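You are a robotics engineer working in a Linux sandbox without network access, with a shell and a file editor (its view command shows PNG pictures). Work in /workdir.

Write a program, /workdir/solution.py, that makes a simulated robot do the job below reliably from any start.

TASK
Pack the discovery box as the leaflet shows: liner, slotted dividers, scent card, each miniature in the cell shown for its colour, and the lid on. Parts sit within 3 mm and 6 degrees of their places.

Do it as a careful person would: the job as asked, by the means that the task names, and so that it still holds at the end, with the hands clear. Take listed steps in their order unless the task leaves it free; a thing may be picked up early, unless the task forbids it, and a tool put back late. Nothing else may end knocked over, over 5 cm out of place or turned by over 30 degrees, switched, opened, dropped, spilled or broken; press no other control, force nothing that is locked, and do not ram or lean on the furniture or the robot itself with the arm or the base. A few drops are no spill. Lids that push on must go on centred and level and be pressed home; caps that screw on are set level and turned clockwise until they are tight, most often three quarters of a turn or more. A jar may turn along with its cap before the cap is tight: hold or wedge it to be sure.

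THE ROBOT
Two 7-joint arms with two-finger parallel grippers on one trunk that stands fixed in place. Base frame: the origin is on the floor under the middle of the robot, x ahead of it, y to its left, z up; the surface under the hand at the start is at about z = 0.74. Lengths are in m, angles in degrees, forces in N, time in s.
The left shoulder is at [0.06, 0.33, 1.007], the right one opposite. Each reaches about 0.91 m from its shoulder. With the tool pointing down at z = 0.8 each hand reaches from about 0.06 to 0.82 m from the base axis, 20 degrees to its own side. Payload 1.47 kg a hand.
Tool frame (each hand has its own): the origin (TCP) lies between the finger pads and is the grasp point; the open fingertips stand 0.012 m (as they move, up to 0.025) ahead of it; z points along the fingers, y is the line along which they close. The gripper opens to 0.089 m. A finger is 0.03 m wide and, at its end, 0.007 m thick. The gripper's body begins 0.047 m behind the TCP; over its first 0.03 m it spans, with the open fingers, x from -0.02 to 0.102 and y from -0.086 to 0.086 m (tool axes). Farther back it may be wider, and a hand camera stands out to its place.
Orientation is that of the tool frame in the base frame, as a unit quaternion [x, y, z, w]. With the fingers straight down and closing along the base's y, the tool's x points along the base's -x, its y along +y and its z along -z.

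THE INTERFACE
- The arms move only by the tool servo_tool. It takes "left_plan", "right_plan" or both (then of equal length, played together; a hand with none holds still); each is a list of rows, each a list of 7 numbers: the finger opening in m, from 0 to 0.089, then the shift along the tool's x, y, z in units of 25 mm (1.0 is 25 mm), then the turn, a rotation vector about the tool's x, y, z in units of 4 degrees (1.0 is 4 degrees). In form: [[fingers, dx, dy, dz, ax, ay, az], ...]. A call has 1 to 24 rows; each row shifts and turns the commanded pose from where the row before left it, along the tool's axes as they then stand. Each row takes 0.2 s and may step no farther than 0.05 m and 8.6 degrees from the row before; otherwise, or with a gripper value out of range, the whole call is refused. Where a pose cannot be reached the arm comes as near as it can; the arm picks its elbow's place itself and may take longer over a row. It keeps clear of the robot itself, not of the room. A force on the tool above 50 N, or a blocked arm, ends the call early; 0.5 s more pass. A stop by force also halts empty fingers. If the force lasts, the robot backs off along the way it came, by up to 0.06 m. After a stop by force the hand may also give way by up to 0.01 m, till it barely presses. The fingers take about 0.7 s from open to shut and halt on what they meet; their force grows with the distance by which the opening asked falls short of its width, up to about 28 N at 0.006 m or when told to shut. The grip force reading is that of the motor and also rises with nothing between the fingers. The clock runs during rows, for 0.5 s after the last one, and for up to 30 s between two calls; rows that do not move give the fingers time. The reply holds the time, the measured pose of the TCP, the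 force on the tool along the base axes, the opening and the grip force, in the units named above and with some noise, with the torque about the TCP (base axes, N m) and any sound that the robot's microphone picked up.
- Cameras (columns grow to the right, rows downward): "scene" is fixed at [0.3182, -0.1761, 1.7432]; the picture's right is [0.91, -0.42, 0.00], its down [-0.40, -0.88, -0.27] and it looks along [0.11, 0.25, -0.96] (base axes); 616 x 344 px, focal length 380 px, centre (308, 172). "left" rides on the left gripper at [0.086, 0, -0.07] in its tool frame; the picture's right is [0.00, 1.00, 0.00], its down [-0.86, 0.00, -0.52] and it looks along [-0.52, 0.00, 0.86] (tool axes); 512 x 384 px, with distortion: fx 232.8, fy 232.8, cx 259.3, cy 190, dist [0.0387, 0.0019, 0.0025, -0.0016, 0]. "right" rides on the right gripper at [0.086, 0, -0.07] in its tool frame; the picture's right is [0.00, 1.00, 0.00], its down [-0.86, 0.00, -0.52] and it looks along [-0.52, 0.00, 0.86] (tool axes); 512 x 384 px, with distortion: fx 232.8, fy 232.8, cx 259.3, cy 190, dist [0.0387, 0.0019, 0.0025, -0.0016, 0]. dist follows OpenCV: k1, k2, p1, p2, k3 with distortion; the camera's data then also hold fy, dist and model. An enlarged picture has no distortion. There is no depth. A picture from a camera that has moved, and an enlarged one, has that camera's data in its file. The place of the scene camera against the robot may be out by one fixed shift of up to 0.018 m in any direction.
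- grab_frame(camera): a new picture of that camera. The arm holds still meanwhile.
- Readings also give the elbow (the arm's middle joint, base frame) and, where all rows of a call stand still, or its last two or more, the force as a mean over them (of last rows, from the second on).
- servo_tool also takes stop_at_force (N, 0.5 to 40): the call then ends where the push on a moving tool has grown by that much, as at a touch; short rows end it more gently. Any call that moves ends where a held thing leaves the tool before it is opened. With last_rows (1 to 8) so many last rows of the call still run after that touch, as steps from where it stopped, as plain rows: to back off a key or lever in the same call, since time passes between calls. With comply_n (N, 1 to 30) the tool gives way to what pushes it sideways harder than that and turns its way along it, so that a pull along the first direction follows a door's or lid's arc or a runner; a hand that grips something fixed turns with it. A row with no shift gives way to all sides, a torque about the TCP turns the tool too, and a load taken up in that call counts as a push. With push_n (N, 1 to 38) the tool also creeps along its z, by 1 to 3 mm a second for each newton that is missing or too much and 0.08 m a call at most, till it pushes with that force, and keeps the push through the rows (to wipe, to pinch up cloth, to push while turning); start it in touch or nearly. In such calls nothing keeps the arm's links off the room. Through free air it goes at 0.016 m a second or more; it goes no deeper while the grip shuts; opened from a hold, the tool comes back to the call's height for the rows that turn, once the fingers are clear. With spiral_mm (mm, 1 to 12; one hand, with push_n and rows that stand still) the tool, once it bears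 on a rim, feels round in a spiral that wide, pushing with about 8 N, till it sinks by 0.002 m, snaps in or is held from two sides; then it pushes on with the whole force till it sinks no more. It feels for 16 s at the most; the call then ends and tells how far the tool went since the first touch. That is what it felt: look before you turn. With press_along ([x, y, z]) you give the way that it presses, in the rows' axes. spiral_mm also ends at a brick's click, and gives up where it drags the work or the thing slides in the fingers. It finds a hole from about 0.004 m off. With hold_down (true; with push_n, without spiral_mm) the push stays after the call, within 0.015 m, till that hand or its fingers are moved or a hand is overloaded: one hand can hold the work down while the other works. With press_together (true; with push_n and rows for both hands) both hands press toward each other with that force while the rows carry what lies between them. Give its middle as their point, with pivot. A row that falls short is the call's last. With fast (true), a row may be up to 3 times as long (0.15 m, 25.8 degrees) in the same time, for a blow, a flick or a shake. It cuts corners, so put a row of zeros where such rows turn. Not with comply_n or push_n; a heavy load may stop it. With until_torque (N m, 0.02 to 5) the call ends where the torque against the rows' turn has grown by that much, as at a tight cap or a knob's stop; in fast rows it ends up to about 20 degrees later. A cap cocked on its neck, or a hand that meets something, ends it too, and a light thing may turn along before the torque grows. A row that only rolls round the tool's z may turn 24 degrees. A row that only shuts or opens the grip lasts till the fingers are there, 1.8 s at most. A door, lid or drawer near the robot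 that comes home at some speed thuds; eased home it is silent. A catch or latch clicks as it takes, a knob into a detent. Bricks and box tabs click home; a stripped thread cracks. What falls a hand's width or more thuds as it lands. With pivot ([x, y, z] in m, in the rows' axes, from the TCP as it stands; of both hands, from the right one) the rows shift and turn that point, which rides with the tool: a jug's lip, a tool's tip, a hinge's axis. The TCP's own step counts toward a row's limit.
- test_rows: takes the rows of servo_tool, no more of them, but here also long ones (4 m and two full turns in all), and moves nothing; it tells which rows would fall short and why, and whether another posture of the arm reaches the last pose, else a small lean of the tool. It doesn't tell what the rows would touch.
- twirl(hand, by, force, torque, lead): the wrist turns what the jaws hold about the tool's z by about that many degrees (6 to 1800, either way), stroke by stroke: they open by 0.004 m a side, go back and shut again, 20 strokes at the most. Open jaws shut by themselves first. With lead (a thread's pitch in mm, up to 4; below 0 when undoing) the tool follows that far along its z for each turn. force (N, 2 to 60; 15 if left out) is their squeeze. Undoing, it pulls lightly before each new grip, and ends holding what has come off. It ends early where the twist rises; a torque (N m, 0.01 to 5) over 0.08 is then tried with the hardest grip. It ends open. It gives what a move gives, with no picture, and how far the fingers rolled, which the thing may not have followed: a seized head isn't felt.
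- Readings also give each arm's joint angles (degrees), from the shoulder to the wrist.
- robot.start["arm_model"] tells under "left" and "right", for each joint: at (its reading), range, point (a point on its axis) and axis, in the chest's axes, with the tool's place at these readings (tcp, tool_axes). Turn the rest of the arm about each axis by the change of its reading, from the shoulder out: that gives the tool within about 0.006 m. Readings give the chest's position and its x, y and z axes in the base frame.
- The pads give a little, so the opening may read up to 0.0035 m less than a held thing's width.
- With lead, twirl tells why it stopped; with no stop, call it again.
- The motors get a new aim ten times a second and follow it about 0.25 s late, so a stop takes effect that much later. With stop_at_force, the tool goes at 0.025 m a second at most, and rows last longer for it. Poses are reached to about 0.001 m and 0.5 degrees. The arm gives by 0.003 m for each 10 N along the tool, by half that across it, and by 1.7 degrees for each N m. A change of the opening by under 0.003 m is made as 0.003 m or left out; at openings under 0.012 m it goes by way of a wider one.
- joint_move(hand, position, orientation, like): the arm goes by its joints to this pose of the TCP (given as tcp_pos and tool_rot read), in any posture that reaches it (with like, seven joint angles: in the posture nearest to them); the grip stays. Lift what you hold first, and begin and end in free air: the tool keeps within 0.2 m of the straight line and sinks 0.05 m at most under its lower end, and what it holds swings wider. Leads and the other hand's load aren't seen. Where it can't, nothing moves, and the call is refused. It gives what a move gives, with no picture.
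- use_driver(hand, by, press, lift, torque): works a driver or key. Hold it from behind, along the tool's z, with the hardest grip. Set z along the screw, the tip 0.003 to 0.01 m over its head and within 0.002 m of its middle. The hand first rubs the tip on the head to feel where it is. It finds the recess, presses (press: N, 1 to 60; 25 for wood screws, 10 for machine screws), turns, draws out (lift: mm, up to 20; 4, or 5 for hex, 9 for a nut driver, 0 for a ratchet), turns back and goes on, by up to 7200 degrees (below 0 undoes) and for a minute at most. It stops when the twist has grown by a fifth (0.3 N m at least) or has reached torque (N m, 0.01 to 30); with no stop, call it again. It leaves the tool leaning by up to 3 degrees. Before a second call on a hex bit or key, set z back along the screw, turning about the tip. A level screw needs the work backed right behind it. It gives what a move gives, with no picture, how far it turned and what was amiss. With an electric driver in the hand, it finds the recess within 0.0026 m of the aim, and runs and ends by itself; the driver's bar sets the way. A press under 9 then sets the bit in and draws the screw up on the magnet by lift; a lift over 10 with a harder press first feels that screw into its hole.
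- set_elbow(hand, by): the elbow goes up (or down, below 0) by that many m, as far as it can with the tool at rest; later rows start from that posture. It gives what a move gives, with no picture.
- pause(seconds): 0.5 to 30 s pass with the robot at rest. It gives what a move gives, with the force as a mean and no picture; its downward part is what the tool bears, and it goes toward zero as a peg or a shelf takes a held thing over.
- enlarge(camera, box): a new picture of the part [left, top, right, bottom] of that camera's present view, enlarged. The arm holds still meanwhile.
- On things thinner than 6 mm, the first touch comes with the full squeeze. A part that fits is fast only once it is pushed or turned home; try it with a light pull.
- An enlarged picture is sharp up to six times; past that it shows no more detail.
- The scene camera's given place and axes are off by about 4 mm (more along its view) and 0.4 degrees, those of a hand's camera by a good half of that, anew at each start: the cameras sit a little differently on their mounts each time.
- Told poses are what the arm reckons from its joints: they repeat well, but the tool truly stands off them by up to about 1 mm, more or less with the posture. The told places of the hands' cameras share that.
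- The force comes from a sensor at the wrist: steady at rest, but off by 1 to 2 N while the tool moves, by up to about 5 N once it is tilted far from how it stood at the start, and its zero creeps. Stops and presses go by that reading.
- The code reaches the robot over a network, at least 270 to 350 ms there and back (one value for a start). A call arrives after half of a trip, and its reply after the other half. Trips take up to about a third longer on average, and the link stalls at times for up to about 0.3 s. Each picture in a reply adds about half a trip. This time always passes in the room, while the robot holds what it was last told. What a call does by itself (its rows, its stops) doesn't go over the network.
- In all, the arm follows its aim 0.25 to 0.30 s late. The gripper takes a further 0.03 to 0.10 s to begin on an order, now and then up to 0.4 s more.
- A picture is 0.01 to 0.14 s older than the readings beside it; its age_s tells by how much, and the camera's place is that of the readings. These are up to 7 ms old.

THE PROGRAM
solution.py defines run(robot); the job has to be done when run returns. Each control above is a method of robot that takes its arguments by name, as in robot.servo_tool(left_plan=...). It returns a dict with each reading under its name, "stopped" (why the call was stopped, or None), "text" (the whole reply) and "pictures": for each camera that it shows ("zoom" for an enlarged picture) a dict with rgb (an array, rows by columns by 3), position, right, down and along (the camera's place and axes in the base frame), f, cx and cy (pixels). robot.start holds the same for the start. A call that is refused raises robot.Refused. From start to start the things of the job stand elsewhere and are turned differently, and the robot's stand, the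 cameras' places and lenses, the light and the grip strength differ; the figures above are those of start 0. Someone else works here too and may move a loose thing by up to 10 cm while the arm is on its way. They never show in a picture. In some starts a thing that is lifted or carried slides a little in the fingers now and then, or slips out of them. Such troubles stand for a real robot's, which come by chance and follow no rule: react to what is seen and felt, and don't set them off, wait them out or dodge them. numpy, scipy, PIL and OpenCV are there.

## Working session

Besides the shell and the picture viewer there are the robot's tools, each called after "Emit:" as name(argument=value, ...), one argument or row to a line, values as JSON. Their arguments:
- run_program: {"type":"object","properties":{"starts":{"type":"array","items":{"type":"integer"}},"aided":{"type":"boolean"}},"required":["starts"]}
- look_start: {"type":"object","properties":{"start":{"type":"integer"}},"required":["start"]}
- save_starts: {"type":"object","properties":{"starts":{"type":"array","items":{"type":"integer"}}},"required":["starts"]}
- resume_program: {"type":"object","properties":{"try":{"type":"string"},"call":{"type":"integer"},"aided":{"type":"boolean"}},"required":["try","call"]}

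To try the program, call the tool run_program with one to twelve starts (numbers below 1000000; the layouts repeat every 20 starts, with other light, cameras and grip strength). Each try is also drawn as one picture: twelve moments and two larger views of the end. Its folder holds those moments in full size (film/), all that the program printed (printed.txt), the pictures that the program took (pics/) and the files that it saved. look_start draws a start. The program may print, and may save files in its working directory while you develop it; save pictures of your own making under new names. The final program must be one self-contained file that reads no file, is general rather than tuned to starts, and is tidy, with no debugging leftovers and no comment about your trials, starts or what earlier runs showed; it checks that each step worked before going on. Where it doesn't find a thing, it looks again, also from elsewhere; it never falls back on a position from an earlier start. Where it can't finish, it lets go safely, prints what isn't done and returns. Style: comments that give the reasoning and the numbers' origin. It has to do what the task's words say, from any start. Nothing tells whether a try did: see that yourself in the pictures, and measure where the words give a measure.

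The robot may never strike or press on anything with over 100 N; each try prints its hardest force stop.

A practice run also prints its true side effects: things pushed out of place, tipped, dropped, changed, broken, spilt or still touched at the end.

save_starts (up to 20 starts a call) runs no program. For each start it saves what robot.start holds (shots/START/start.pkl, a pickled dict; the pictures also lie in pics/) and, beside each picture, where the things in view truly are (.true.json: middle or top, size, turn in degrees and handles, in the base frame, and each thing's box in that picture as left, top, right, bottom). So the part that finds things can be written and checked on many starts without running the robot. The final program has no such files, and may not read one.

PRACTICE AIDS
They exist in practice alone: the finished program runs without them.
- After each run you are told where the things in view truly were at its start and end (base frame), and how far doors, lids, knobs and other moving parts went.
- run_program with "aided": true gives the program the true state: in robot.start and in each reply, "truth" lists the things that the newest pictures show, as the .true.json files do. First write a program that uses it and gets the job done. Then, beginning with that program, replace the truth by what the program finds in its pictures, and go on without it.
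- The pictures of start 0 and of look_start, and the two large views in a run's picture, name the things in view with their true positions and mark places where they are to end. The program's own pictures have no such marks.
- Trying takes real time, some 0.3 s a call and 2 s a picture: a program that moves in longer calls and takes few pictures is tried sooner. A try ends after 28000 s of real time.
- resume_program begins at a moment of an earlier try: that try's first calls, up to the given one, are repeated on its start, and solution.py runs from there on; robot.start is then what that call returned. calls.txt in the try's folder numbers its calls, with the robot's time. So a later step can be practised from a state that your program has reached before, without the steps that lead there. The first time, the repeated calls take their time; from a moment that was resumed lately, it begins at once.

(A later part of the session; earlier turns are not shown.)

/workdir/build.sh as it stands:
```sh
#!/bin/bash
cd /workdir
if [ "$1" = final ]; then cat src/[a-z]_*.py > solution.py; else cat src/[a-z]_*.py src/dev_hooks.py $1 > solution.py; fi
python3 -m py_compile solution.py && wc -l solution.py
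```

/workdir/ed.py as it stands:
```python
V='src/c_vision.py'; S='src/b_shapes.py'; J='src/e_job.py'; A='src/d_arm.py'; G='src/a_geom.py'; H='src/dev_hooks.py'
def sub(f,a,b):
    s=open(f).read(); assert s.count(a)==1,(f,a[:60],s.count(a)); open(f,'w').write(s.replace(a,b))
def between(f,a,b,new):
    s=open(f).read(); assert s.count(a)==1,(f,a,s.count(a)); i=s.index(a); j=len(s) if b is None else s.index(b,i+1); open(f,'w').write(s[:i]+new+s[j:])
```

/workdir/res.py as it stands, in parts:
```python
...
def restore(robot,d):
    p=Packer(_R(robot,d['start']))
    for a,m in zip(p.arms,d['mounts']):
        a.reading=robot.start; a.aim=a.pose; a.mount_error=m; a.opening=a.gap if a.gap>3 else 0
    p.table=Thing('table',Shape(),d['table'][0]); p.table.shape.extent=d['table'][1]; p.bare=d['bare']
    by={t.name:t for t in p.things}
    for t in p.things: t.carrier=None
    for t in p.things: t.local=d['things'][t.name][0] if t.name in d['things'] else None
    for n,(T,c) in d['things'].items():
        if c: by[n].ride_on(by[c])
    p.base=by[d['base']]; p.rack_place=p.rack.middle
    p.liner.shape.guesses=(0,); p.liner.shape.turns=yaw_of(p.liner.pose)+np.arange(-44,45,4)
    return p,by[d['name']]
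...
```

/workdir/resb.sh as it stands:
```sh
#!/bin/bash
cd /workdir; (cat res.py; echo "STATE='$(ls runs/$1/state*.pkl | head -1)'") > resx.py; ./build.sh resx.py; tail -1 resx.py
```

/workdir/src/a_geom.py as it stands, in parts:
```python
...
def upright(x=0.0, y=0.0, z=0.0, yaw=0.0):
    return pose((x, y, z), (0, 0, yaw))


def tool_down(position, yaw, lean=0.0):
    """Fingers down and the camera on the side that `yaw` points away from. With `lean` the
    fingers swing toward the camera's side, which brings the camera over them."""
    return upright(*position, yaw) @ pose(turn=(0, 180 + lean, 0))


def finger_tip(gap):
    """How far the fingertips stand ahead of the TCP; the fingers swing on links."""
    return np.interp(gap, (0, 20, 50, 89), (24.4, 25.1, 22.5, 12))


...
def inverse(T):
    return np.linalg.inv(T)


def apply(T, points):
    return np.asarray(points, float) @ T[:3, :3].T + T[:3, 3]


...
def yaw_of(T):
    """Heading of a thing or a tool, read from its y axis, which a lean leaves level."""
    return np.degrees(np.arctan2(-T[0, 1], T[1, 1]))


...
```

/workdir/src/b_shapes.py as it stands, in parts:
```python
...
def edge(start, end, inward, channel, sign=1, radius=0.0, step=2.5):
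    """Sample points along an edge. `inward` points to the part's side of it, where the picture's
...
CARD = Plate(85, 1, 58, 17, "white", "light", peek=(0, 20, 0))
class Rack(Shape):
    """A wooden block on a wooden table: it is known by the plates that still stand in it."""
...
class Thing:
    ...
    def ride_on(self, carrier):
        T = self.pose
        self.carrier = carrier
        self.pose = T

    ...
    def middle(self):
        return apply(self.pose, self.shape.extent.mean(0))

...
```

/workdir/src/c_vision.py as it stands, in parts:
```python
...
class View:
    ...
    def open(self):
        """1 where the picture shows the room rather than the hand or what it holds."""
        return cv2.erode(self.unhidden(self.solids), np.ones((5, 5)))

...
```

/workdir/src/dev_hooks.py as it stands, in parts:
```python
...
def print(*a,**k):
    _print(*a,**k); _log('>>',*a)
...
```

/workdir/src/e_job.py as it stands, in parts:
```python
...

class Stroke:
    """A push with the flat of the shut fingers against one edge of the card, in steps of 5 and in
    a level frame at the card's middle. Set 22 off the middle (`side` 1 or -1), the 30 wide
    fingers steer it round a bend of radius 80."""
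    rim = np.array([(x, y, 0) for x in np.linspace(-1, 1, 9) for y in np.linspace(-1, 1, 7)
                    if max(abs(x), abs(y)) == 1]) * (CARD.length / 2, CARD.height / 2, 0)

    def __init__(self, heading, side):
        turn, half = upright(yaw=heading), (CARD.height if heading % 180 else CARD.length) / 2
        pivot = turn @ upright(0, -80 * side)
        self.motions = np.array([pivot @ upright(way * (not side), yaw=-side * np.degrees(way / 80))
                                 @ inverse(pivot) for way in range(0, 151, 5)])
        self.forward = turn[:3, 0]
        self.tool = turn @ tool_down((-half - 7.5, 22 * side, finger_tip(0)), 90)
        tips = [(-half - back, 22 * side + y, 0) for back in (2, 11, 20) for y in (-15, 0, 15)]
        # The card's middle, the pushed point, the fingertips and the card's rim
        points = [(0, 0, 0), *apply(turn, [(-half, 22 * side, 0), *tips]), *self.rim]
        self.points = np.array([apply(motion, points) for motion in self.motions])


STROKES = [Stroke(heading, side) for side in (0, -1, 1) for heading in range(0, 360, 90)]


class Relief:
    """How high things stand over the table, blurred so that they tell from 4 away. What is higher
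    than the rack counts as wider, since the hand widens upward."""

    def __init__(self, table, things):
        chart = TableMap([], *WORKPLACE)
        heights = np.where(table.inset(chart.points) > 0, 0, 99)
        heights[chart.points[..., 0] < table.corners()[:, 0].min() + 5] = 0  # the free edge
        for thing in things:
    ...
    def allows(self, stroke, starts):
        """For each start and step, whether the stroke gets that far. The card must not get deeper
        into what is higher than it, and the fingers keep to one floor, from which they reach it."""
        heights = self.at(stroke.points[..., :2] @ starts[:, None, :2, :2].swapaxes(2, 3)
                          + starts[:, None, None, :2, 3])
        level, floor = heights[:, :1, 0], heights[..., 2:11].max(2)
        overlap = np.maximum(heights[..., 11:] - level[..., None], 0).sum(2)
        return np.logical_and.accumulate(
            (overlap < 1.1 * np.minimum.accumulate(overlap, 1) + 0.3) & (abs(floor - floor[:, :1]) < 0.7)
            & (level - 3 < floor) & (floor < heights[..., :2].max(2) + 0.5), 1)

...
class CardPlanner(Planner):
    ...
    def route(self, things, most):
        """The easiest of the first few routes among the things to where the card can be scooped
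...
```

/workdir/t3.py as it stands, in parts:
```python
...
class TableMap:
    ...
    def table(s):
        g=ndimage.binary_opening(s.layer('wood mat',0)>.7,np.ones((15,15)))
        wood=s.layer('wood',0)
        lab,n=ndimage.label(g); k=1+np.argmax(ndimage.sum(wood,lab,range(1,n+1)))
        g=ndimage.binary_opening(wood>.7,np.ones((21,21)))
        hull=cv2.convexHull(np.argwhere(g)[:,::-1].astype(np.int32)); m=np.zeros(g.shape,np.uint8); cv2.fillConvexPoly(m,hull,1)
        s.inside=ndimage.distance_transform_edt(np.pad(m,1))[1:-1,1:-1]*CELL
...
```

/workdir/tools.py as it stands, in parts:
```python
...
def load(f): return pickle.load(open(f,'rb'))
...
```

Emit:
resume_program(
  try="070_start1010",
  call=189,
  aided=true,
)

```text
start 1010: the program ran to its end; ended at 865 s after 117 calls; force stops 0; side effects: none; picture: runs/072_start1010/film.png
truly, at the start (base frame, m): discovery box middle [0.512, -0.085, 0.757], turned 175.0 degrees; grooved liner middle [0.647, 0.151, 0.76], turned -83.0 degrees; black divider middle [0.408, 0.115, 0.77], turned -76.0 degrees; yellow divider middle [0.467, 0.129, 0.77], turned -76.0 degrees; black divider middle [0.437, 0.122, 0.77], turned -76.0 degrees; yellow divider middle [0.496, 0.136, 0.77], turned -76.0 degrees; scent card middle [0.525, 0.143, 0.773], turned -76.0 degrees; red miniature middle [0.671, -0.259, 0.768], turned -121.0 degrees; orange miniature middle [0.826, -0.417, 0.768], turned -124.0 degrees; yellow miniature middle [0.659, -0.035, 0.77], turned -72.0 degrees; green miniature middle [0.417, -0.219, 0.768], turned 129.0 degrees; teal miniature middle [0.495, -0.219, 0.768], turned 113.0 degrees; blue miniature middle [0.77, -0.14, 0.768], turned -170.0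 degrees; purple miniature middle [0.643, -0.489, 0.768], turned 138.0 degrees; pink miniature middle [0.709, -0.151, 0.769], turned -108.0 degrees; white miniature middle [0.774, -0.333, 0.768], turned 170.0 degrees
truly, at the end (base frame, m): discovery box middle [0.512, -0.086, 0.757], turned 175.0 degrees; grooved liner middle [0.513, -0.086, 0.766], turned -5.0 degrees; black divider middle [0.514, -0.073, 0.764], turned -5.0 degrees; yellow divider middle [0.529, -0.091, 0.764], turned -95.0 degrees; black divider middle [0.511, -0.106, 0.764], turned -5.0 degrees; yellow divider middle [0.496, -0.088, 0.764], turned -95.0 degrees; scent card middle [0.518, -0.033, 0.775], turned 174.0 degrees; red miniature middle [0.671, -0.259, 0.768], turned -121.0 degrees; orange miniature middle [0.826, -0.417, 0.768], turned -124.0 degrees; yellow miniature middle [0.659, -0.035, 0.77], turned -72.0 degrees; green miniature middle [0.417, -0.219, 0.768], turned 129.0 degrees; teal miniature middle [0.495, -0.219, 0.768], turned 113.0 degrees; blue miniature middle [0.77, -0.14, 0.768], turned -170.0 degrees; purple miniature middle [0.643, -0.489, 0.768], turned 138.0 degrees; pink miniature middle [0.709, -0.151, 0.769], turned -108.0 degrees; white miniature middle [0.774, -0.333, 0.768], turned 170.0 degrees
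Trouble: the scent card has not gone where it was pushed.
packed scent card
```

```bash
cd /workdir && cat > lc.sh <<'E'
#!/bin/bash
sed -n '/^DROP/,/card given up/p' $1/log.txt | grep -v "^   spot\|^overview\|^locate_fallen\|^examine_fallen\|joint_move\|short=0.0\|heading\| Rack " | cut -c1-170 | sed 's/ j=.*//; s/dQ=[^]]*]//; s/d=\[[^]]*]//; s/err=[^]]*]//; s/dF=[^]]*]//; s/ slots.*//; s/\.0\b//g; s/  */ /g'
E
chmod +x lc.sh; ./lc.sh runs/072_start1010 | head -50; ./resb.sh 070_start1002
```

```text
DROP
pack scent card c0
 loose002 Plate m=1.00 n=164 [475.6 46.4 755.6 yaw -165 tilt 83.4] merit 1.12 mid [500. 62. 759.]
 TRUE [([0.5, 0.061, 0.758], -54, 97)]
rescue_card c7
 route 5 edge 352 card [499.6 62.2 759. ] [(2, 10, [505, 54], 126), (9, 35, [474, 40], 101), (1, 115, [361, 19], 101)] 1s
shove scent card left c20
 feel l 796>781 short=4.8 gap=0 c25
 fit003 Plate m=1.00 n=164 [530.1 66.6 760.2 yaw 12.9 tilt 83.9] 
 route 5 edge 352 card [505.5 51.4 757.1] [(9, 25, [483, 41], 106), (1, 125, [363, 7], 106)] 1s
shove scent card left c32
 feel l 774>759 short=4.8 gap=0 c36
 fit004 Plate m=1.00 n=164 [506.1 43 754.5 yaw 14.4 tilt 89.6] 
 route 5 edge 352 card [477.8 36.3 754.7] [(1, 120, [361, 9], 103)] 0s
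shove scent card left c42
 feel l 774>759 short=4.6 gap=0 c46
 fit005 Plate m=0.47 n=164 [386.3 5.2 752 yaw 34.7 tilt 85.1] 
>> Trouble: the scent card has not gone where it was pushed.
 loose006 Plate m=1.00 n=164 [396.6 9 741.5 yaw -172.6 tilt 90] merit 1.04 mid [369. 1. 741.]
 TRUE [([0.369, 0.001, 0.741], -74, 90)]
rescue_card c62
 route 5 edge 352 card [368.7 1.2 741.5] [(6, 15, [363, 15], -64)] 1s
shove scent card right c75
 feel r 775>759 short=5 gap=0 c79
 fit007 Plate m=1.00 n=164 [390.9 26.3 741.4 yaw -31.6 tilt 89.9] 
scoop right c87
hand_over right c94
line_up left c102
 fit008 Liner m=0.99 n=201 [513.1 -89 747 yaw -5.4 tilt 0] 
 fit009 Plate m=0.99 n=106 [518.8 -52.3 811.5 yaw 175.1 tilt 0.9] 
 feel l 822>812 short=4.3 gap=1.2 c113
 fit010 Liner m=0.86 n=110 [512.8 -89 747.3 yaw -5.4 tilt 0.1] 
 fit011 Liner m=0.86 n=110 [512.8 -89 747.3 yaw -5.4 tilt 0.1] 
>> packed scent card
2719 solution.py
STATE='runs/070_start1002/state197.pkl'
```

Emit:
resume_program(
  try="070_start1002",
  call=197,
  aided=true,
)

```text
start 1002: the program ran to its end; ended at 1193 s after 211 calls; force stops 0; side effects: none; picture: runs/073_start1002/film.png
truly, at the start (base frame, m): discovery box middle [0.672, 0.069, 0.757], turned -47.0 degrees; grooved liner middle [0.681, 0.295, 0.76], turned 178.0 degrees; black divider middle [0.387, 0.3, 0.77], turned -94.0 degrees; yellow divider middle [0.447, 0.297, 0.77], turned -94.0 degrees; black divider middle [0.417, 0.299, 0.77], turned -94.0 degrees; yellow divider middle [0.477, 0.295, 0.77], turned -94.0 degrees; scent card middle [0.507, 0.293, 0.773], turned -94.0 degrees; red miniature middle [0.881, -0.165, 0.768], turned -71.0 degrees; orange miniature middle [0.403, -0.234, 0.768], turned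 -30.0 degrees; yellow miniature middle [0.462, -0.003, 0.768], turned -49.0 degrees; green miniature middle [0.678, -0.338, 0.768], turned 115.0 degrees; teal miniature middle [0.456, -0.142, 0.768], turned -1.0 degrees; blue miniature middle [0.576, -0.358, 0.768], turned 50.0 degrees; purple miniature middle [0.648, -0.136, 0.768], turned -104.0 degrees; pink miniature middle [0.403, -0.122, 0.768], turned -165.0 degrees; white miniature middle [0.563, -0.265, 0.768], turned -18.0 degrees
truly, at the end (base frame, m): discovery box middle [0.672, 0.069, 0.757], turned -47.0 degrees; grooved liner middle [0.674, 0.069, 0.766], turned 133.0 degrees; black divider middle [0.664, 0.06, 0.764], turned -47.0 degrees; yellow divider middle [0.665, 0.084, 0.764], turned 43.0 degrees; black divider middle [0.688, 0.083, 0.764], turned -47.0 degrees; yellow divider middle [0.687, 0.06, 0.764], turned 43.0 degrees; scent card middle [0.61, 0.017, 0.759], turned -47.0 degrees; red miniature middle [0.881, -0.165, 0.768], turned -71.0 degrees; orange miniature middle [0.403, -0.234, 0.768], turned -30.0 degrees; yellow miniature middle [0.462, -0.003, 0.768], turned -49.0 degrees; green miniature middle [0.678, -0.338, 0.768], turned 115.0 degrees; teal miniature middle [0.456, -0.142, 0.768], turned -1.0 degrees; blue miniature middle [0.576, -0.358, 0.768], turned 50.0 degrees; purple miniature middle [0.648, -0.136, 0.768], turned -104.0 degrees; pink miniature middle [0.403, -0.122, 0.768], turned -165.0 degrees; white miniature middle [0.563, -0.265, 0.768], turned -18.0 degrees
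Not done the scent card lies flat and cannot be pushed to an edge
```

```bash
cd /workdir && ./lc.sh runs/073_start1002 | head -60
```

```text
DROP
pack scent card c0
 loose001 Plate m=1.00 n=148 [593.2 1.4 742.7 yaw 133.3 tilt 54.2] merit 1.08 mid [610. 18. 760.]
 TRUE [([0.61, 0.018, 0.759], -47, 125)]
rescue_card c10
 route 5 edge 352 card [610.2 17.5 759.7] None 1s
 route 9 edge 352 card [610.2 17.5 759.7] [(1, 5, [607, 14], 133), (0, 135, [514, 112], 133), (4, 45, [476, 135], 166), (1, 140, [441, -1], 166), (0,
clear_away lid c25
locate lid c25
 fit002 Lid m=1.00 n=256 [502.1 99.2 741.7 yaw 175.4 tilt 1.7] 
pick left lid c28
put_aside left c32
set_down left c32
 feel l 823>799 short=8.5 gap=19.9 c35
 route 5 edge 352 card [610.2 17.5 759.7] [(1, 5, [607, 14], 133), (0, 135, [514, 112], 133), (7, 65, [539, 170], 180), (0, 150, [389, 170], 180), (0
shove scent card left c37
 feel l 808>793 short=13.3 gap=0 c41
 fit003 Plate m=1.00 n=164 [627.4 33.9 776.7 yaw -46.8 tilt 54.2] 
 route 5 edge 352 card [610.3 17.7 759.8] [(1, 5, [607, 14], 133), (0, 135, [514, 112], 133), (7, 65, [539, 170], 180), (0, 150, [389, 171], 180), (0
shove scent card right c46
 feel r 808>793 short=13.2 gap=0 c53
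 fit004 Plate m=1.00 n=164 [627.9 34.3 775.7 yaw -46.7 tilt 55.7] 
 route 5 edge 352 card [610.5 17.8 759.3] [(1, 5, [607, 14], 133), (0, 130, [517, 109], 133), (7, 70, [542, 172], -176), (0, 140, [403, 163], -176), 
shove scent card right c59
 feel r 808>793 short=13.2 gap=0 c65
 fit005 Plate m=1.00 n=164 [627.9 34.4 776 yaw -46.8 tilt 55.6] 
 route 5 edge 352 card [610.5 17.9 759.6] [(1, 5, [607, 14], 133), (0, 130, [518, 109], 133), (7, 70, [542, 172], -176), (0, 140, [403, 163], -176), 
shove scent card left c72
 feel l 808>793 short=13.3 gap=0 c78
 fit006 Plate m=1.00 n=164 [627.4 33.8 776.5 yaw -46.7 tilt 54.3] 
 route 5 edge 352 card [610.3 17.5 759.6] [(1, 5, [607, 14], 133), (0, 135, [514, 112], 133), (7, 65, [539, 170], 180), (0, 150, [389, 170], 180), (0
shove scent card right c83
 feel r 808>793 short=13 gap=0 c90
 fit007 Plate m=0.97 n=164 [627.9 34.5 775.1 yaw -46.6 tilt 56] 
 route 5 edge 352 card [610.5 17.9 758.9] [(1, 5, [607, 15], 133), (0, 135, [514, 113], 133), (7, 65, [539, 171], 180), (0, 150, [389, 171], 180), (0
shove scent card right c96
 feel r 808>793 short=12.9 gap=0 c102
 fit008 Plate m=1.00 n=164 [627.9 34.3 776.1 yaw -46.8 tilt 55.8] 
 route 5 edge 352 card [610.5 17.7 759.7] [(1, 5, [607, 14], 133), (0, 130, [517, 109], 133), (7, 70, [542, 172], -176), (0, 140, [403, 163], -176), 
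shove scent card left c109
 feel l 808>793 short=13.4 gap=0 c115
 fit009 Plate m=1.00 n=164 [627.3 34 776.8 yaw -46.9 tilt 54.4] 
 route 5 edge 352 card [610.3 17.7 759.9] [(1, 5, [607, 14], 133), (0, 135, [514, 112], 133), (7, 65, [539, 170], 180), (0, 150, [389, 170], 180), (0
shove scent card right c120
 feel r 809>793 short=13.2 gap=0 c127
 fit010 Plate m=0.93 n=164 [627.9 34.5 774.9 yaw -46.6 tilt 56.2] 
 route 5 edge 352 card [610.4 17.9 758.8] [(1, 5, [607, 14], 133), (0, 135, [514, 112], 133), (7, 65, [539, 171], -180), (0, 150, [389, 171], -180), 
shove scent card right c133
 feel r 809>793 short=13 gap=0 c139
 fit011 Plate m=0.96 n=164 [627.9 34.4 775.2 yaw -46.6 tilt 56] 
 route 5 edge 352 card [610.4 17.9 759. ] [(1, 5, [607, 14], 133), (0, 135, [514, 112], 133), (7, 65, [539, 171], -180), (0, 150, [389, 171], -180), 
shove scent card left c146
 feel l 808>793 short=13.4 gap=0 c155
 fit012 Plate m=1.00 n=164 [627.3 33.6 776.5 yaw -46.8 tilt 54.4] 
 route 5 edge 352 card [610.2 17.4 759.6] [(1, 5, [607, 14], 133), (0, 135, [514, 112], 133), (7, 65, [539, 170], 180), (0, 150, [389, 170], 180), (0
shove scent card right c160
 feel r 808>793 short=13.1 gap=0 c167
 fit013 Plate m=0.94 n=164 [628 34.4 775.1 yaw -46.5 tilt 56.2] 
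 route 5 edge 352 card [610.5 17.8 759. ] [(1, 5, [607, 14], 133), (0, 135, [514, 112], 133), (7, 65, [539, 170], -180), (0, 150, [389, 170], -180), 
shove scent card right c173
```

```bash
cd /workdir && python3 - <<'E'
from ed import *
between(J,"class Stroke:","class Relief:",'''class Stroke:
    """A push with the flat of the shut fingers against one edge of the card, in steps of 5 and in
    a level frame at the card's middle. The 30 wide fingers push it straight while they cover its
    middle. Set 22 `aside`, they steer it round a bend of radius 80."""
    rim = np.array([(x, y, 0) for x in np.linspace(-1, 1, 9) for y in np.linspace(-1, 1, 7)
                    if max(abs(x), abs(y)) == 1]) * (CARD.length / 2, CARD.height / 2, 0)

    def __init__(self, heading, aside):
        turn, half = upright(yaw=heading), (CARD.height if heading % 180 else CARD.length) / 2
        side = int(aside / 15)
        pivot = turn @ upright(0, -80 * side)
        self.motions = np.array([pivot @ upright(way * (not side), yaw=-side * np.degrees(way / 80))
                                 @ inverse(pivot) for way in range(0, 151, 5)])
        self.forward = turn[:3, 0]
        self.tool = turn @ tool_down((-half - 7.5, aside, finger_tip(0)), 90)
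        tips = [(-half - back, aside + y, 0) for back in (2, 11, 20) for y in (-15, 0, 15)]
        # The card's middle, the pushed point, the fingertips and the card's rim
        points = [(0, 0, 0), *apply(turn, [(-half, aside, 0), *tips]), *self.rim]
        self.points = np.array([apply(motion, points) for motion in self.motions])


STROKES = [Stroke(heading, aside) for aside in (0, -22, 22, -9, 9) for heading in range(0, 360, 90)]


''')
sub(J,'''        into what is higher than it, and the fingers keep to one floor, from which they reach it."""''','''        into what is higher than it, and the fingers keep to one floor, from which they reach it: the
        one under its middle, or the rack if it lies on that with the pushed edge."""''')
sub(J,'''            & (level - 3 < floor) & (floor < heights[..., :2].max(2) + 0.5), 1)''','''            & (level - 3 < floor) & (floor < np.clip(heights[..., 1], level, Rack.extent[1, 2]) + 0.5), 1)''')
E
grep -n "extent" src/b_shapes.py | sed -n 1,20p; sed -n '/def allows/,/def routes/p' src/e_job.py
cat > tu.py <<'E'
exec(open('dev.py').read())
exec(open('res.py').read().split('_ef=')[0])
d=pickle.load(open('runs/070_start1002/state197.pkl','rb'))
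p,th=restore(type('R',(),dict(start=d['start'],Refused=Exception)),d)
L=pickle.load(open('runs/073_start1002/fits/001_Plate.pkl','rb')); th.ride_on(None); th.pose=L['result']
fixed=[p.rack,p.box,p.leaflet]
for most,things in ((5,fixed+[p.lid,*p.miniatures.values()]),(9,fixed)):
    t=time.time(); r=p.route(things,most)
    print([(STROKES.index(st),len(ps)*5-5,ps[-1][:2,3].round().tolist(),round(yaw_of(ps[-1]))) for st,ps in r] if r else None,time.time()-t)
E
python3 tu.py
```

```text
53:    extent        the block that holds it
113:    extent = block((-58.5, 58.5), (-61.4, 61.4), (0, 30))
134:    extent = block((-54.5, 54.5), (-54.5, 60.3), (0, 40))
185:        self.extent = block((-length / 2, length / 2), (-width / 2, width / 2), (0, height))
186:        self.solids = [self.extent + [[0.3], [-0.3]]]
204:        low, high = self.extent
211:                start[i], start[j] = self.extent[si, i], self.extent[sj, j]
271:    extent = block((-63, 63), (-78, 78), (0, 22))
272:    bulk = [extent]
287:        return [self.extent - 2 * Z] + [plate.solids[0] + T[:3, 3] for plate, T in self.plates]
307:    extent = block((-14.5, 14.5), (-14.5, 14.5), (0, 56))
385:    extent = block((-58.5, 58.5), (-61.4, 61.4), (0, 59))
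416:    extent = block((-210, 210), (0, 400), (0, 264))
430:        self.extent = block(*((-side / 2, side / 2) for side in size), (-50, 0))
431:        self.solids = [self.extent]
471:        return apply(self.pose, self.shape.extent.mean(0))
474:        return apply(self.pose, corners_of(self.shape.extent, margin))
479:        low, high = self.shape.extent[:, :2]
    def allows(self, stroke, starts):
        """For each start and step, whether the stroke gets that far. The card must not get deeper
        into what is higher than it, and the fingers keep to one floor, from which they reach it: the
        one under its middle, or the rack if it lies on that with the pushed edge."""
        heights = self.at(stroke.points[..., :2] @ starts[:, None, :2, :2].swapaxes(2, 3)
                          + starts[:, None, None, :2, 3])
        level, floor = heights[:, :1, 0], heights[..., 2:11].max(2)
        overlap = np.maximum(heights[..., 11:] - level[..., None], 0).sum(2)
        return np.logical_and.accumulate(
            (overlap < 1.1 * np.minimum.accumulate(overlap, 1) + 0.3) & (abs(floor - floor[:, :1]) < 0.7)
            & (level - 3 < floor) & (floor < np.clip(heights[..., 1], level, Rack.extent[1, 2]) + 0.5), 1)

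    def routes(self, start, support, most):
None 0.4364800453186035Traceback (most recent call last):
  File "/workdir/tu.py", line 8, in <module>
    t=time.time(); r=p.route(things,most)
                     ~~~~~~~^^^^^^^^^^^^^
  File "solution", line 2130, in route
  File "solution", line 1382, in cheapest
  File "solution", line 2108, in scoops
  File "solution", line 2108, in <genexpr>
  File "solution", line 592, in distance
  File "solution", line 209, in bulk
AttributeError: 'Shape' object has no attribute 'solids'
```

```bash
cd /workdir && python3 - <<'E'
from ed import *
sub(J,'''            & (level - 3 < floor) & (floor < np.clip(heights[..., 1], level, Rack.extent[1, 2]) + 0.5), 1)''','''            & (level - 3 < floor) & (floor < highest + 0.5), 1)''')
sub(J,'''        overlap = np.maximum(heights[..., 11:]''','''        highest = np.maximum(heights[..., 0], np.minimum(heights[..., 1], Rack.extent[1, 2]))
        overlap = np.maximum(heights[..., 11:]''')
sub('res.py',"p.table.shape.extent=d['table'][1];","p.table.shape.extent=d['table'][1]; p.table.shape.solids=[d['table'][1]];")
E
python3 tu.py; ./resb.sh 070_start1002
```

```text
None 0.415238618850708
[(16, 150, [507.0, 127.0], 133), (4, 125, [395.0, 130.0], -137), (0, 45, [362.0, 100.0], -137)] 0.37242603302001953
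2722 solution.py
STATE='runs/070_start1002/state197.pkl'
```

Emit:
resume_program(
  try="070_start1002",
  call=197,
  aided=true,
)

```text
start 1002: the program ran to its end; ended at 1691 s after 350 calls; force stops 0; side effects: none; picture: runs/074_start1002/film.png
truly, at the start (base frame, m): discovery box middle [0.672, 0.069, 0.757], turned -47.0 degrees; grooved liner middle [0.681, 0.295, 0.76], turned 178.0 degrees; black divider middle [0.387, 0.3, 0.77], turned -94.0 degrees; yellow divider middle [0.447, 0.297, 0.77], turned -94.0 degrees; black divider middle [0.417, 0.299, 0.77], turned -94.0 degrees; yellow divider middle [0.477, 0.295, 0.77], turned -94.0 degrees; scent card middle [0.507, 0.293, 0.773], turned -94.0 degrees; red miniature middle [0.881, -0.165, 0.768], turned -71.0 degrees; orange miniature middle [0.403, -0.234, 0.768], turned -30.0 degrees; yellow miniature middle [0.462, -0.003, 0.768], turned -49.0 degrees; green miniature middle [0.678, -0.338, 0.768], turned 115.0 degrees; teal miniature middle [0.456, -0.142, 0.768], turned -1.0 degrees; blue miniature middle [0.576, -0.358, 0.768], turned 50.0 degrees; purple miniature middle [0.648, -0.136, 0.768], turned -104.0 degrees; pink miniature middle [0.403, -0.122, 0.768], turned -165.0 degrees; white miniature middle [0.563, -0.265, 0.768], turned -18.0 degrees
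truly, at the end (base frame, m): discovery box middle [0.672, 0.069, 0.757], turned -47.0 degrees; grooved liner middle [0.673, 0.069, 0.766], turned 133.0 degrees; black divider middle [0.664, 0.06, 0.764], turned -47.0 degrees; yellow divider middle [0.665, 0.084, 0.764], turned 43.0 degrees; black divider middle [0.688, 0.083, 0.764], turned -47.0 degrees; yellow divider middle [0.687, 0.06, 0.764], turned 43.0 degrees; scent card middle [0.571, 0.044, 0.743], turned -49.0 degrees; red miniature middle [0.881, -0.165, 0.768], turned -71.0 degrees; orange miniature middle [0.403, -0.234, 0.768], turned -30.0 degrees; yellow miniature middle [0.462, -0.003, 0.768], turned -49.0 degrees; green miniature middle [0.678, -0.338, 0.768], turned 115.0 degrees; teal miniature middle [0.456, -0.142, 0.768], turned -1.0 degrees; blue miniature middle [0.576, -0.358, 0.768], turned 50.0 degrees; purple miniature middle [0.648, -0.136, 0.768], turned -104.0 degrees; pink miniature middle [0.403, -0.122, 0.768], turned -165.0 degrees; white miniature middle [0.563, -0.265, 0.768], turned -18.0 degrees
Trouble: the scent card has not gone where it was pushed.
Trouble: the scent card has not gone where it was pushed.
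Trouble: the scent card has not gone where it was pushed.
Trouble: the scent card has not gone where it was pushed.
Trouble: the scent card has not gone where it was pushed.
Trouble: the scent card has not gone where it was pushed.
Trouble: the scent card has not gone where it was pushed.
Trouble: the scent card has not gone where it was pushed.
Not done the scent card could not be packed
```

```bash
cd /workdir && ./lc.sh runs/074_start1002 | head -50
```

```text
DROP
pack scent card c0
 loose001 Plate m=1.00 n=147 [593.3 1.4 742.9 yaw -46.8 tilt 54.2] merit 1.08 mid [610. 18. 760.]
 TRUE [([0.61, 0.018, 0.759], -47, 125)]
rescue_card c10
 route 5 edge 352 card [610.3 17.6 759.8] None 0s
 route 9 edge 352 card [610.3 17.6 759.8] [(18, 150, [507, 127], -47), (14, 40, [480, 156], -47), (3, 105, [403, 84], -47), (2, 60, [362, 127], -47)]
clear_away lid c25
locate lid c25
 fit002 Lid m=1.00 n=256 [502.1 99.4 741.9 yaw 175.4 tilt 1.7] 
pick left lid c28
put_aside left c32
set_down left c32
 feel l 824>800 short=11.9 gap=19.9 c35
 route 5 edge 352 card [610.3 17.6 759.8] [(18, 150, [507, 127], -47), (14, 40, [480, 156], -47), (3, 85, [418, 97], -47), (2, 80, [363, 155], -47)] 
shove scent card right c37
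 feel r 777>761 short=4.8 gap=0 c42
 fit003 Plate m=0.08 n=164 [549.1 107.6 772.8 yaw 130.3 tilt 55.7] 
>> Trouble: the scent card has not gone where it was pushed.
 loose004 Plate m=1.00 n=144 [556.7 17.9 743.3 yaw -55.7 tilt 89.5] merit 1.11 mid [578. 37. 744.]
 loose005 Plate m=1.00 n=139 [599.4 57.2 743.3 yaw 22 tilt 90] merit 1.06 mid [578. 38. 743.]
 TRUE [([0.577, 0.037, 0.743], -48, 90)]
rescue_card c67
 route 5 edge 350.9 card [577.9 37.7 743.3] [(0, 140, [484, 141], 132), (13, 90, [417, 81], 132), (4, 65, [360, 107], 179)] 1s
shove scent card left c81
 feel l 777>761 short=5.1 gap=0 c87
 fit006 Plate m=0.05 n=164 [487.5 148.3 743 yaw 144.2 tilt 88.7] 
>> Trouble: the scent card has not gone where it was pushed.
 loose007 Plate m=0.62 n=116 [599.1 58.4 742.9 yaw -36.7 tilt 39] merit 0.71 mid [584. 48. 765.]
 loose008 Plate m=1.00 n=151 [598.6 58.1 743.6 yaw 121.8 tilt 89.6] merit 1.10 mid [577. 39. 743.]
 TRUE [([0.576, 0.038, 0.743], -48, 90)]
rescue_card c110
 route 5 edge 352 card [577.2 38.6 743.4] [(2, 140, [483, 142], -48), (15, 70, [431, 95], -48), (2, 100, [364, 169], -48)] 1s
shove scent card left c124
 feel l 776>761 short=5.2 gap=0 c130
 fit009 Plate m=0.04 n=164 [489.4 144.6 743.2 yaw 43.8 tilt 90] 
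>> Trouble: the scent card has not gone where it was pushed.
 loose010 Plate m=0.54 n=140 [564.4 27.1 737.4 yaw -46.1 tilt 15.9] merit 0.61 mid [567. 35. 765.]
 loose011 Plate m=1.00 n=152 [554.9 20.1 743.1 yaw -50.6 tilt 89.6] merit 1.09 mid [576. 40. 743.]
 TRUE [([0.576, 0.039, 0.743], -48, 90)]
rescue_card c153
 route 5 edge 352 card [576.4 39.5 743.2] [(2, 140, [482, 143], -48), (15, 70, [431, 96], -48), (2, 100, [363, 171], -48)] 1s
shove scent card left c166
 feel l 776>761 short=4.9 gap=0 c172
 fit012 Plate m=0.05 n=164 [491.1 142.7 743.2 yaw 48 tilt 89.9] 
>> Trouble: the scent card has not gone where it was pushed.
 loose013 Plate m=0.60 n=120 [595.8 59.8 745 yaw 133.3 tilt 37.3] merit 0.69 mid [581. 50. 768.]
 loose014 Plate m=1.00 n=151 [553.8 21.1 742.7 yaw 133.1 tilt 89.4] merit 1.11 mid [575. 41. 743.]
 TRUE [([0.575, 0.04, 0.743], -48, 90)]
rescue_card c194
```

```bash
cd /workdir && sed -n '/def shove/,/arm.move(raised(arm.aim, 65))/p' old/src_046/e_job.py old/src_048/e_job.py; sed -n '274,292p' runs/074_start1002/calls.txt; for f in runs/0[3-7]*/log.txt; do awk -v f=$f '/^   route 5/{r=$0} /^shove scent/{s=1;next} s&&/feel/{h=$3" "$4} s&&/Plate m=/{split(r,a,"card"); print substr(f,6,13), substr(a[2],1,62), h, $3; s=0}' $f; done | grep " 74[2-4]\.[0-9]* *\]" | tail -40
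```

```text
    def shove(self, stroke, poses):
        """Make a stroke. The fingers feel for the floor and then aim 0.8 below it, which keeps
        them from riding over the card's 1 high edge."""
        _, arm, tools = cheapest(self.pushes(stroke, poses))
        self.go(arm, raised(tools[0], 65), opening=0)
        if not arm.feel_to(raised(tools[0], 10), 4, 4):
            arm.settle()
            arm.feel_to(raised(tools[0], -4), 2, 0.7)
        height = arm.pose[2, 3] - tools[0][2, 3]
        if height < 2.5:
            arm.play([raised(T, height - 0.8) for T in (tools[0], *tools)], stop_at_force=15)
            self.card.pose = arm.pose @ inverse(raised(tools[1], height)) @ self.card.pose
        else:
            arm.mishaps.append(tools[0])
        arm.move(raised(arm.aim, 65))
    def shove(self, stroke, poses):
        """Make a stroke. The fingers feel for the floor and then aim 0.8 below it, which keeps
        them from riding over the card's 1 high edge."""
        _, arm, tools = cheapest(self.pushes(stroke, poses))
        self.go(arm, raised(tools[0], 65), opening=0)
        if not arm.feel_to(raised(tools[0], 10), 4, 4):
            arm.settle()
            arm.feel_to(raised(tools[0], -4), 2, 0.7)
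        height = arm.pose[2, 3] - tools[0][2, 3]
        if height < 2.5:
            arm.play([raised(T, height - 0.8) for T in (tools[0], *tools)], stop_at_force=15)
            self.card.pose = arm.pose @ inverse(raised(tools[1], height)) @ self.card.pose
        else:
            arm.mishaps.append(tools[0])
        arm.move(raised(arm.aim, 65))
274 783.3 s grab_frame
275 786.8 s servo_tool
276 787.1 s grab_frame
277 790.9 s servo_tool
278 791.2 s grab_frame
279 802.7 s servo_tool
280 809.0 s servo_tool
281 810.0 s servo_tool
282 813.7 s servo_tool
283 815.0 s pause
284 819.3 s servo_tool
285 824.9 s servo_tool
286 827.4 s servo_tool
287 829.0 s servo_tool
288 832.2 s servo_tool
289 832.5 s grab_frame
290 838.4 s servo_tool
291 841.5 s servo_tool
292 841.9 s grab_frame
074_start1002  [577.9  37.7 743.3] [(0, 140, [484.0, 141.0], 132), (13, 90,  777>761 short=5.1 m=0.05
074_start1002  [577.2  38.6 743.4] [(2, 140, [483.0, 142.0], -48), (15, 70,  776>761 short=5.2 m=0.04
074_start1002  [576.4  39.5 743.2] [(2, 140, [482.0, 143.0], -48), (15, 70,  776>761 short=4.9 m=0.05
074_start1002  [575.4  40.5 743.1] [(0, 135, [485.0, 141.0], 132), (13, 70,  776>761 short=5.2 m=0.03
074_start1002  [574.5  41.6 742.9] [(2, 135, [484.0, 142.0], -48), (15, 90,  777>761 short=5.1 m=0.05
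074_start1002  [573.6  42.3 743.1] [(2, 135, [484.0, 143.0], -48), (15, 90,  776>761 short=5.1 m=0.06
074_start1002  [572.7  43.  743.4] [(2, 130, [487.0, 140.0], -49), (15, 90,  777>761 short=4.9 m=0.03
```

```bash
cd /workdir && ls && cat build.sh && wc -l src/*.py && cat expq_base.py expu.py
```

```text
__pycache__
build.sh
caps.pkl
dev.py
drop.py
drop2.py
drop3.py
drop4.py
drop5.py
e1.py
e2.py
e3.py
e4.py
e5.py
e6.py
e_left.npy
e_right.npy
ed.py
exp.py
exp0.py
exp1.py
exp2.py
exp3.py
exp4.py
exp5.py
expc.py
expd.py
expq.py
expq_base.py
expu.py
expv.py
expw.py
lc.sh
lf.sh
lg.py
lib0.py
linertest.py
linertest2.py
linertest3.py
lq.sh
m1.py
m2.py
m3.py
meas.py
mont.py
mt.py
old
p1.py
p2.py
p3.py
pics
rec.py
res.py
resb.sh
resx.py
runs
shim.py
shots
slide.py
solution.py
src
start0
sv
t1.py
t10.py
t11.py
t12.py
t13.py
t14.py
t15.py
t16.py
t17.py
t18.py
t19.py
t2.py
t20.py
t21.py
t22.py
t23.py
t24.py
t25.py
t26.py
t27.py
t28.py
t29.py
t3.py
t30.py
t31.py
t32.py
t33.py
t4.py
t5.py
t6.py
t7.py
t8.py
t9.py
tb.py
tc.py
td.py
te.py
tf.py
tg.py
th.py
ti.py
tj.py
tk.py
tl.py
tm.py
tn.py
to.py
tools.py
tp.py
tq.py
tr.py
tu.py
v
v1.py
#!/bin/bash
cd /workdir
if [ "$1" = final ]; then cat src/[a-z]_*.py > solution.py; else cat src/[a-z]_*.py src/dev_hooks.py $1 > solution.py; fi
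python3 -m py_compile solution.py && wc -l solution.py
   125 src/a_geom.py
   482 src/b_shapes.py
   525 src/c_vision.py
   245 src/d_arm.py
   113 src/dev_hooks.py
  1200 src/e_job.py
  2690 total


# ======================= experiment scaffolding
_START='eJzVV31UFNcVB2QRqTGKHI9fUbQmJQaW2Q+WXWLy1hDzPCLEgESLrsuwzH7YZXfdnY2AYkgNKjkTk+poNDWWBo2xSehJrB6x6qwaQ4IfQbQ1npaIklApVrFJ7NFG7Zt5M7uzy+efzfwBb9/9vXfv+937m3enOnbLLxOjhKeKTWGG+2i3x0OVsnlMLE2V0+ziUzFRUbSjjMpKJpREgpOy0mba4jF73L6s5CWEUpOpT0UWFUFoU5NVSkKv0phElNvtNHvdtAAjCJVg5rH4D6EScRa3iyYttNnq9looDA6hgnt5V/j7M1odLhvlNdtIjxCjXq/H8zYv6fNI26IQ8exyt8NFJ5Mum5PiT6DVKDNSk9NUOqUB/dPxP1SqDKWWn+On9Cqlhh9r1coM0R/lLHGvxLFoDHwgmgwDfzgNoTaYErwOmz2cIm1GBjp8GqFUCwPEgkobAoaxJOcoTSQJ4wZhSdqsb5qwtQ+esCGCKEKcjmBKn6nUoag0mQJhOkKJEq9Sq4VQNWrepicwb1pVyKmMLIMB06DVGwS+eDpMCRY75aOTEVcO2uF2icVCqMTzi2VDZEpAslwIZokqSBGhxqdMFZeqQySKcyIVfFQmFtU1qmYWRokPM1Je06yJTYHgK9VjXeUX7kPQuK9l9av72yC4lRudtaleQTEPhdU2hi8oyW29tfdHCHrwlsG9gyaKSexd68LiILTXgGJ+Jqv9QcEPR2iBheDAn7c1Xf31bGZ0pByQrXE7/7zNjOklCsGTcU4AOwgQnVb+gYGJokvj0kvCUsjdt2KTcWGBhn9ggGwRo5EpBXNU/5+zl8atfwKCv9752/SWb4sh+P6rjz74XeFvEaVhksHwtuQlgYm6Dsi1FGz8Lnf5OMTtU8M/zzGdpphR4cIJJ6Z3CrhgCsb2oaRBaR0pV9ag6NGRSpNlYUwvscmKMLG35HAeCiX6n5ESkiexvqxanDHOP42eMygPE3BmAmSdVEIyFWJmG5ftnBT/dgzkLhfVrN/ctg0lIqnj8PmidYjZcC1i/ETd1e7J2WmQkwagZ/KH8UggKMkhSfJYAS7xz80U4UFyBPPM4CaR3PVNrYSjKCbe47DQfi/yxV9UCp+FclHCMD4YMDPO5S/zVChRjr2UsszvpB2k10tWsMxIs5dCiffRXr+FZjezjEJAssxwVymGbGZzomrY7OgSdj2bz6bkROcMq2HtBKMopSs8FL8kxqpnazdg6zAmehabl5c37wF6hD85UTRbUps9/v2MM0/mnfsN13501A7Nuz1cetuMuFe2RBtZZGYUQjpYe7pdzXuza+W+ZqHVq5Ia4JXK60Bx8g3VyrQ2TiJCWB1b6l7pGmDxdGd55e7Ui9yiJR9z13d2cgVbp230r+jgsGvS6XbZBlh9YzXIWHboHFgsnOAKKH7p+Snjlnfh1dFWFhqravE7I8ZSjn75jLh0YywV6BeFixG5sVFmHyr7XZVXYEPSKr905vBM9R/GO9WPHV+35yL4I0ttsJhauKaczNrZxbfA0PhLy57cfVVXBDBrPYBUFxIz92q4IfG35hG97VlHt7iogFvw+luuxLXtYGj8Segf995qzS1ZwIm7Ca7tL0Jj2QQ5ex6toFmRPVtA5NLK/5KQsaUOX1+HVWCPKZ/9ff+rq1vqgVAr08wAF08pEEkILx5FmbuUcrJMnJcsdZBoEMzUllfiZrSlT/IzsfxLe8iJmvq988WqhlaQ3Oo2Dz/bCJrVn36sdP17iIlib8eZt82nIhKVPbRE4Zrolg7O6QTJDTVREnrTqZfnclUmscJ+AomqwzeZ38+MIL1lZoxD6bLX8DmLIen+ru4J3TVTDr5wvc+ru/D4G0tTbqMr48uGpMorcymUOnT/UNILPUC1492M4kB4UQdM4vvZaKqWzfaNjZew1rpBsYsCEtY4EBZF6eGvyuC103DwBf6MEPxlCj+aGnHtDGzmTFXc3JdPbUKN39etG856noTgXI/b8axNj1fXH5jz++bAWtS78K3IlOchaEXt4b3vDmDzBalFOX4hddbO6wE0U1v3i/yF5JDMoV4z0P2vu9locFq4XivQIWPJckfwag3eicEB1yM/Y2fc6wcPNY2B4B+6yoff3Ho4goLm+yfLlt79CHJf7Gj33743HX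I3hEbAj80dxbNrM3OaIOha4d84bWsB5OpOPY5ahRGYoa6kRMXh6HqEy/lsz813PoHgxNTXRsR8HS2uXrtq3s8Nx9DqpXc/vHTt6WC3gFfnSvzOi7j+0RnjfE5HKW4gavFDMcNQLyh24urmRXvWHUfsHFqWAVbfgOATfA6KGSF0gPLmQ+IDgnw+WFd60DOOUpoNNSnzZFECKUppNsQv5bcX8Trbh1uyaz8gzTyOWrIjnvqLCU+hlqxYrM9QSwYFNSF9jceVF2zJ7Pv/v5VlPxqpKW5gTfVj/sN/17z54K0ZkGt/puiGZeprEJzh3zQ/nMDmxl81MmtSkPnyoqc/0FWOhuDLY0d2j9nRjs2XxHLkzpNjjXm79kLQkrfr/WMLm4dkbnv0uYT35hPo60EIMR+CT9P5Cs1Cx2vqV05ALifu5h0vnKO/CcHu8TO3E0dHRbwytotfhlyH75/7bHV3UOlTT5w/QY7F5jbxeKDz8z8ZFo8ugaD93rQHyrldOMBra795tKFTjYSDP4IgdxKJLv/ILLz6G2GsQ7jLu8C3XzwCQZZcToXzt5njbrOQM4ofnqFCtbfIdGRvxWzwjq/tkX1LVae1PzRpxUuU/UIv5QS7fNEJFfYREFKO6HrQgPx+v/J/XT+LZQ=='

def _resumed(robot):
    import base64,zlib
    old=pickle.loads(zlib.decompress(base64.b64decode(_START)))
    for s in ('left','right'): old['pictures'][s]['rgb']=np.full((384,512,3),(180,153,115),np.uint8)
    now=robot.start
    spy=_Spy(robot); spy.start=old
    P=Packer(spy)
    for a in P.arms: a.reading=now; a.aim=a.pose
    return P,spy
def _where(arm):
    r=arm.robot.grab_frame(camera=arm.side)
    print('TRUE',[(t['name'],t['centre'],t['yaw'],t['tilt']) for t in r['truth'] if 'black' in t['name'] or 'rack' in t['name'] or 'stand' in t['name']])
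def _div(a):
    r=a.robot.grab_frame(camera=a.side)
    t=[t for t in r['truth'] if t['name']=='black divider' and t['tilt']>30][0]
    print('  div',t['centre'],t['yaw'],t['tilt']); return 1000*np.array(t['centre'])
def _tr(a):
    return [t for t in a.robot.grab_frame(camera=a.side)['truth'] if 'divider' in t['name'] or 'card' in t['name']]
def _near(a,p,name):
    t=min((t for t in _tr(a) if name in t['name']),key=lambda t:np.linalg.norm(1000*np.array(t['centre'])-p)); return 1000*np.array(t['centre']),t['yaw'],t['tilt']
def easy(P,a,pos,yaw,lean=0): return min((tool_down(pos,yaw+k,lean) for k in (0,180)),key=lambda T:abs(a.roll(T)))
def run(robot):
    P,spy=_resumed(robot); a=P.left
    p=np.array([404,217,780.])
    look=easy(P,a,p+120*Z,-98)
    a.move(raised(a.aim,30),look)
    for i in range(3):
        q,y,tilt=_near(a,p,'divider'); print(i,'div',q,y,tilt,'card',_near(a,p,'card'))
        if tilt>70: break
        d=np.array([np.cos(np.radians(y)),np.sin(np.radians(y)),0]); n=np.cross(Z,d); n*=np.sign(n[0])
        foot=q+38*d*(-1)**i; foot[2]=762+finger_tip(45)
        T=easy(P,a,foot,y); a.move(raised(T,65),opening=45)
        if not a.feel_to(raised(T,6),4,4):
            a.feel_to(raised(T,-4),2,0.7); a.grip(0); print('   gap',a.gap,round(a.pose[2,3]-T[2,3],1),a.force)
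            a.grip(50)
            beside=raised(pose(23*d*(-1)**i)@T,3)
            a.move(beside,pose(-45*n)@beside); print(a.force)
        a.move(raised(a.aim,65),look)
```

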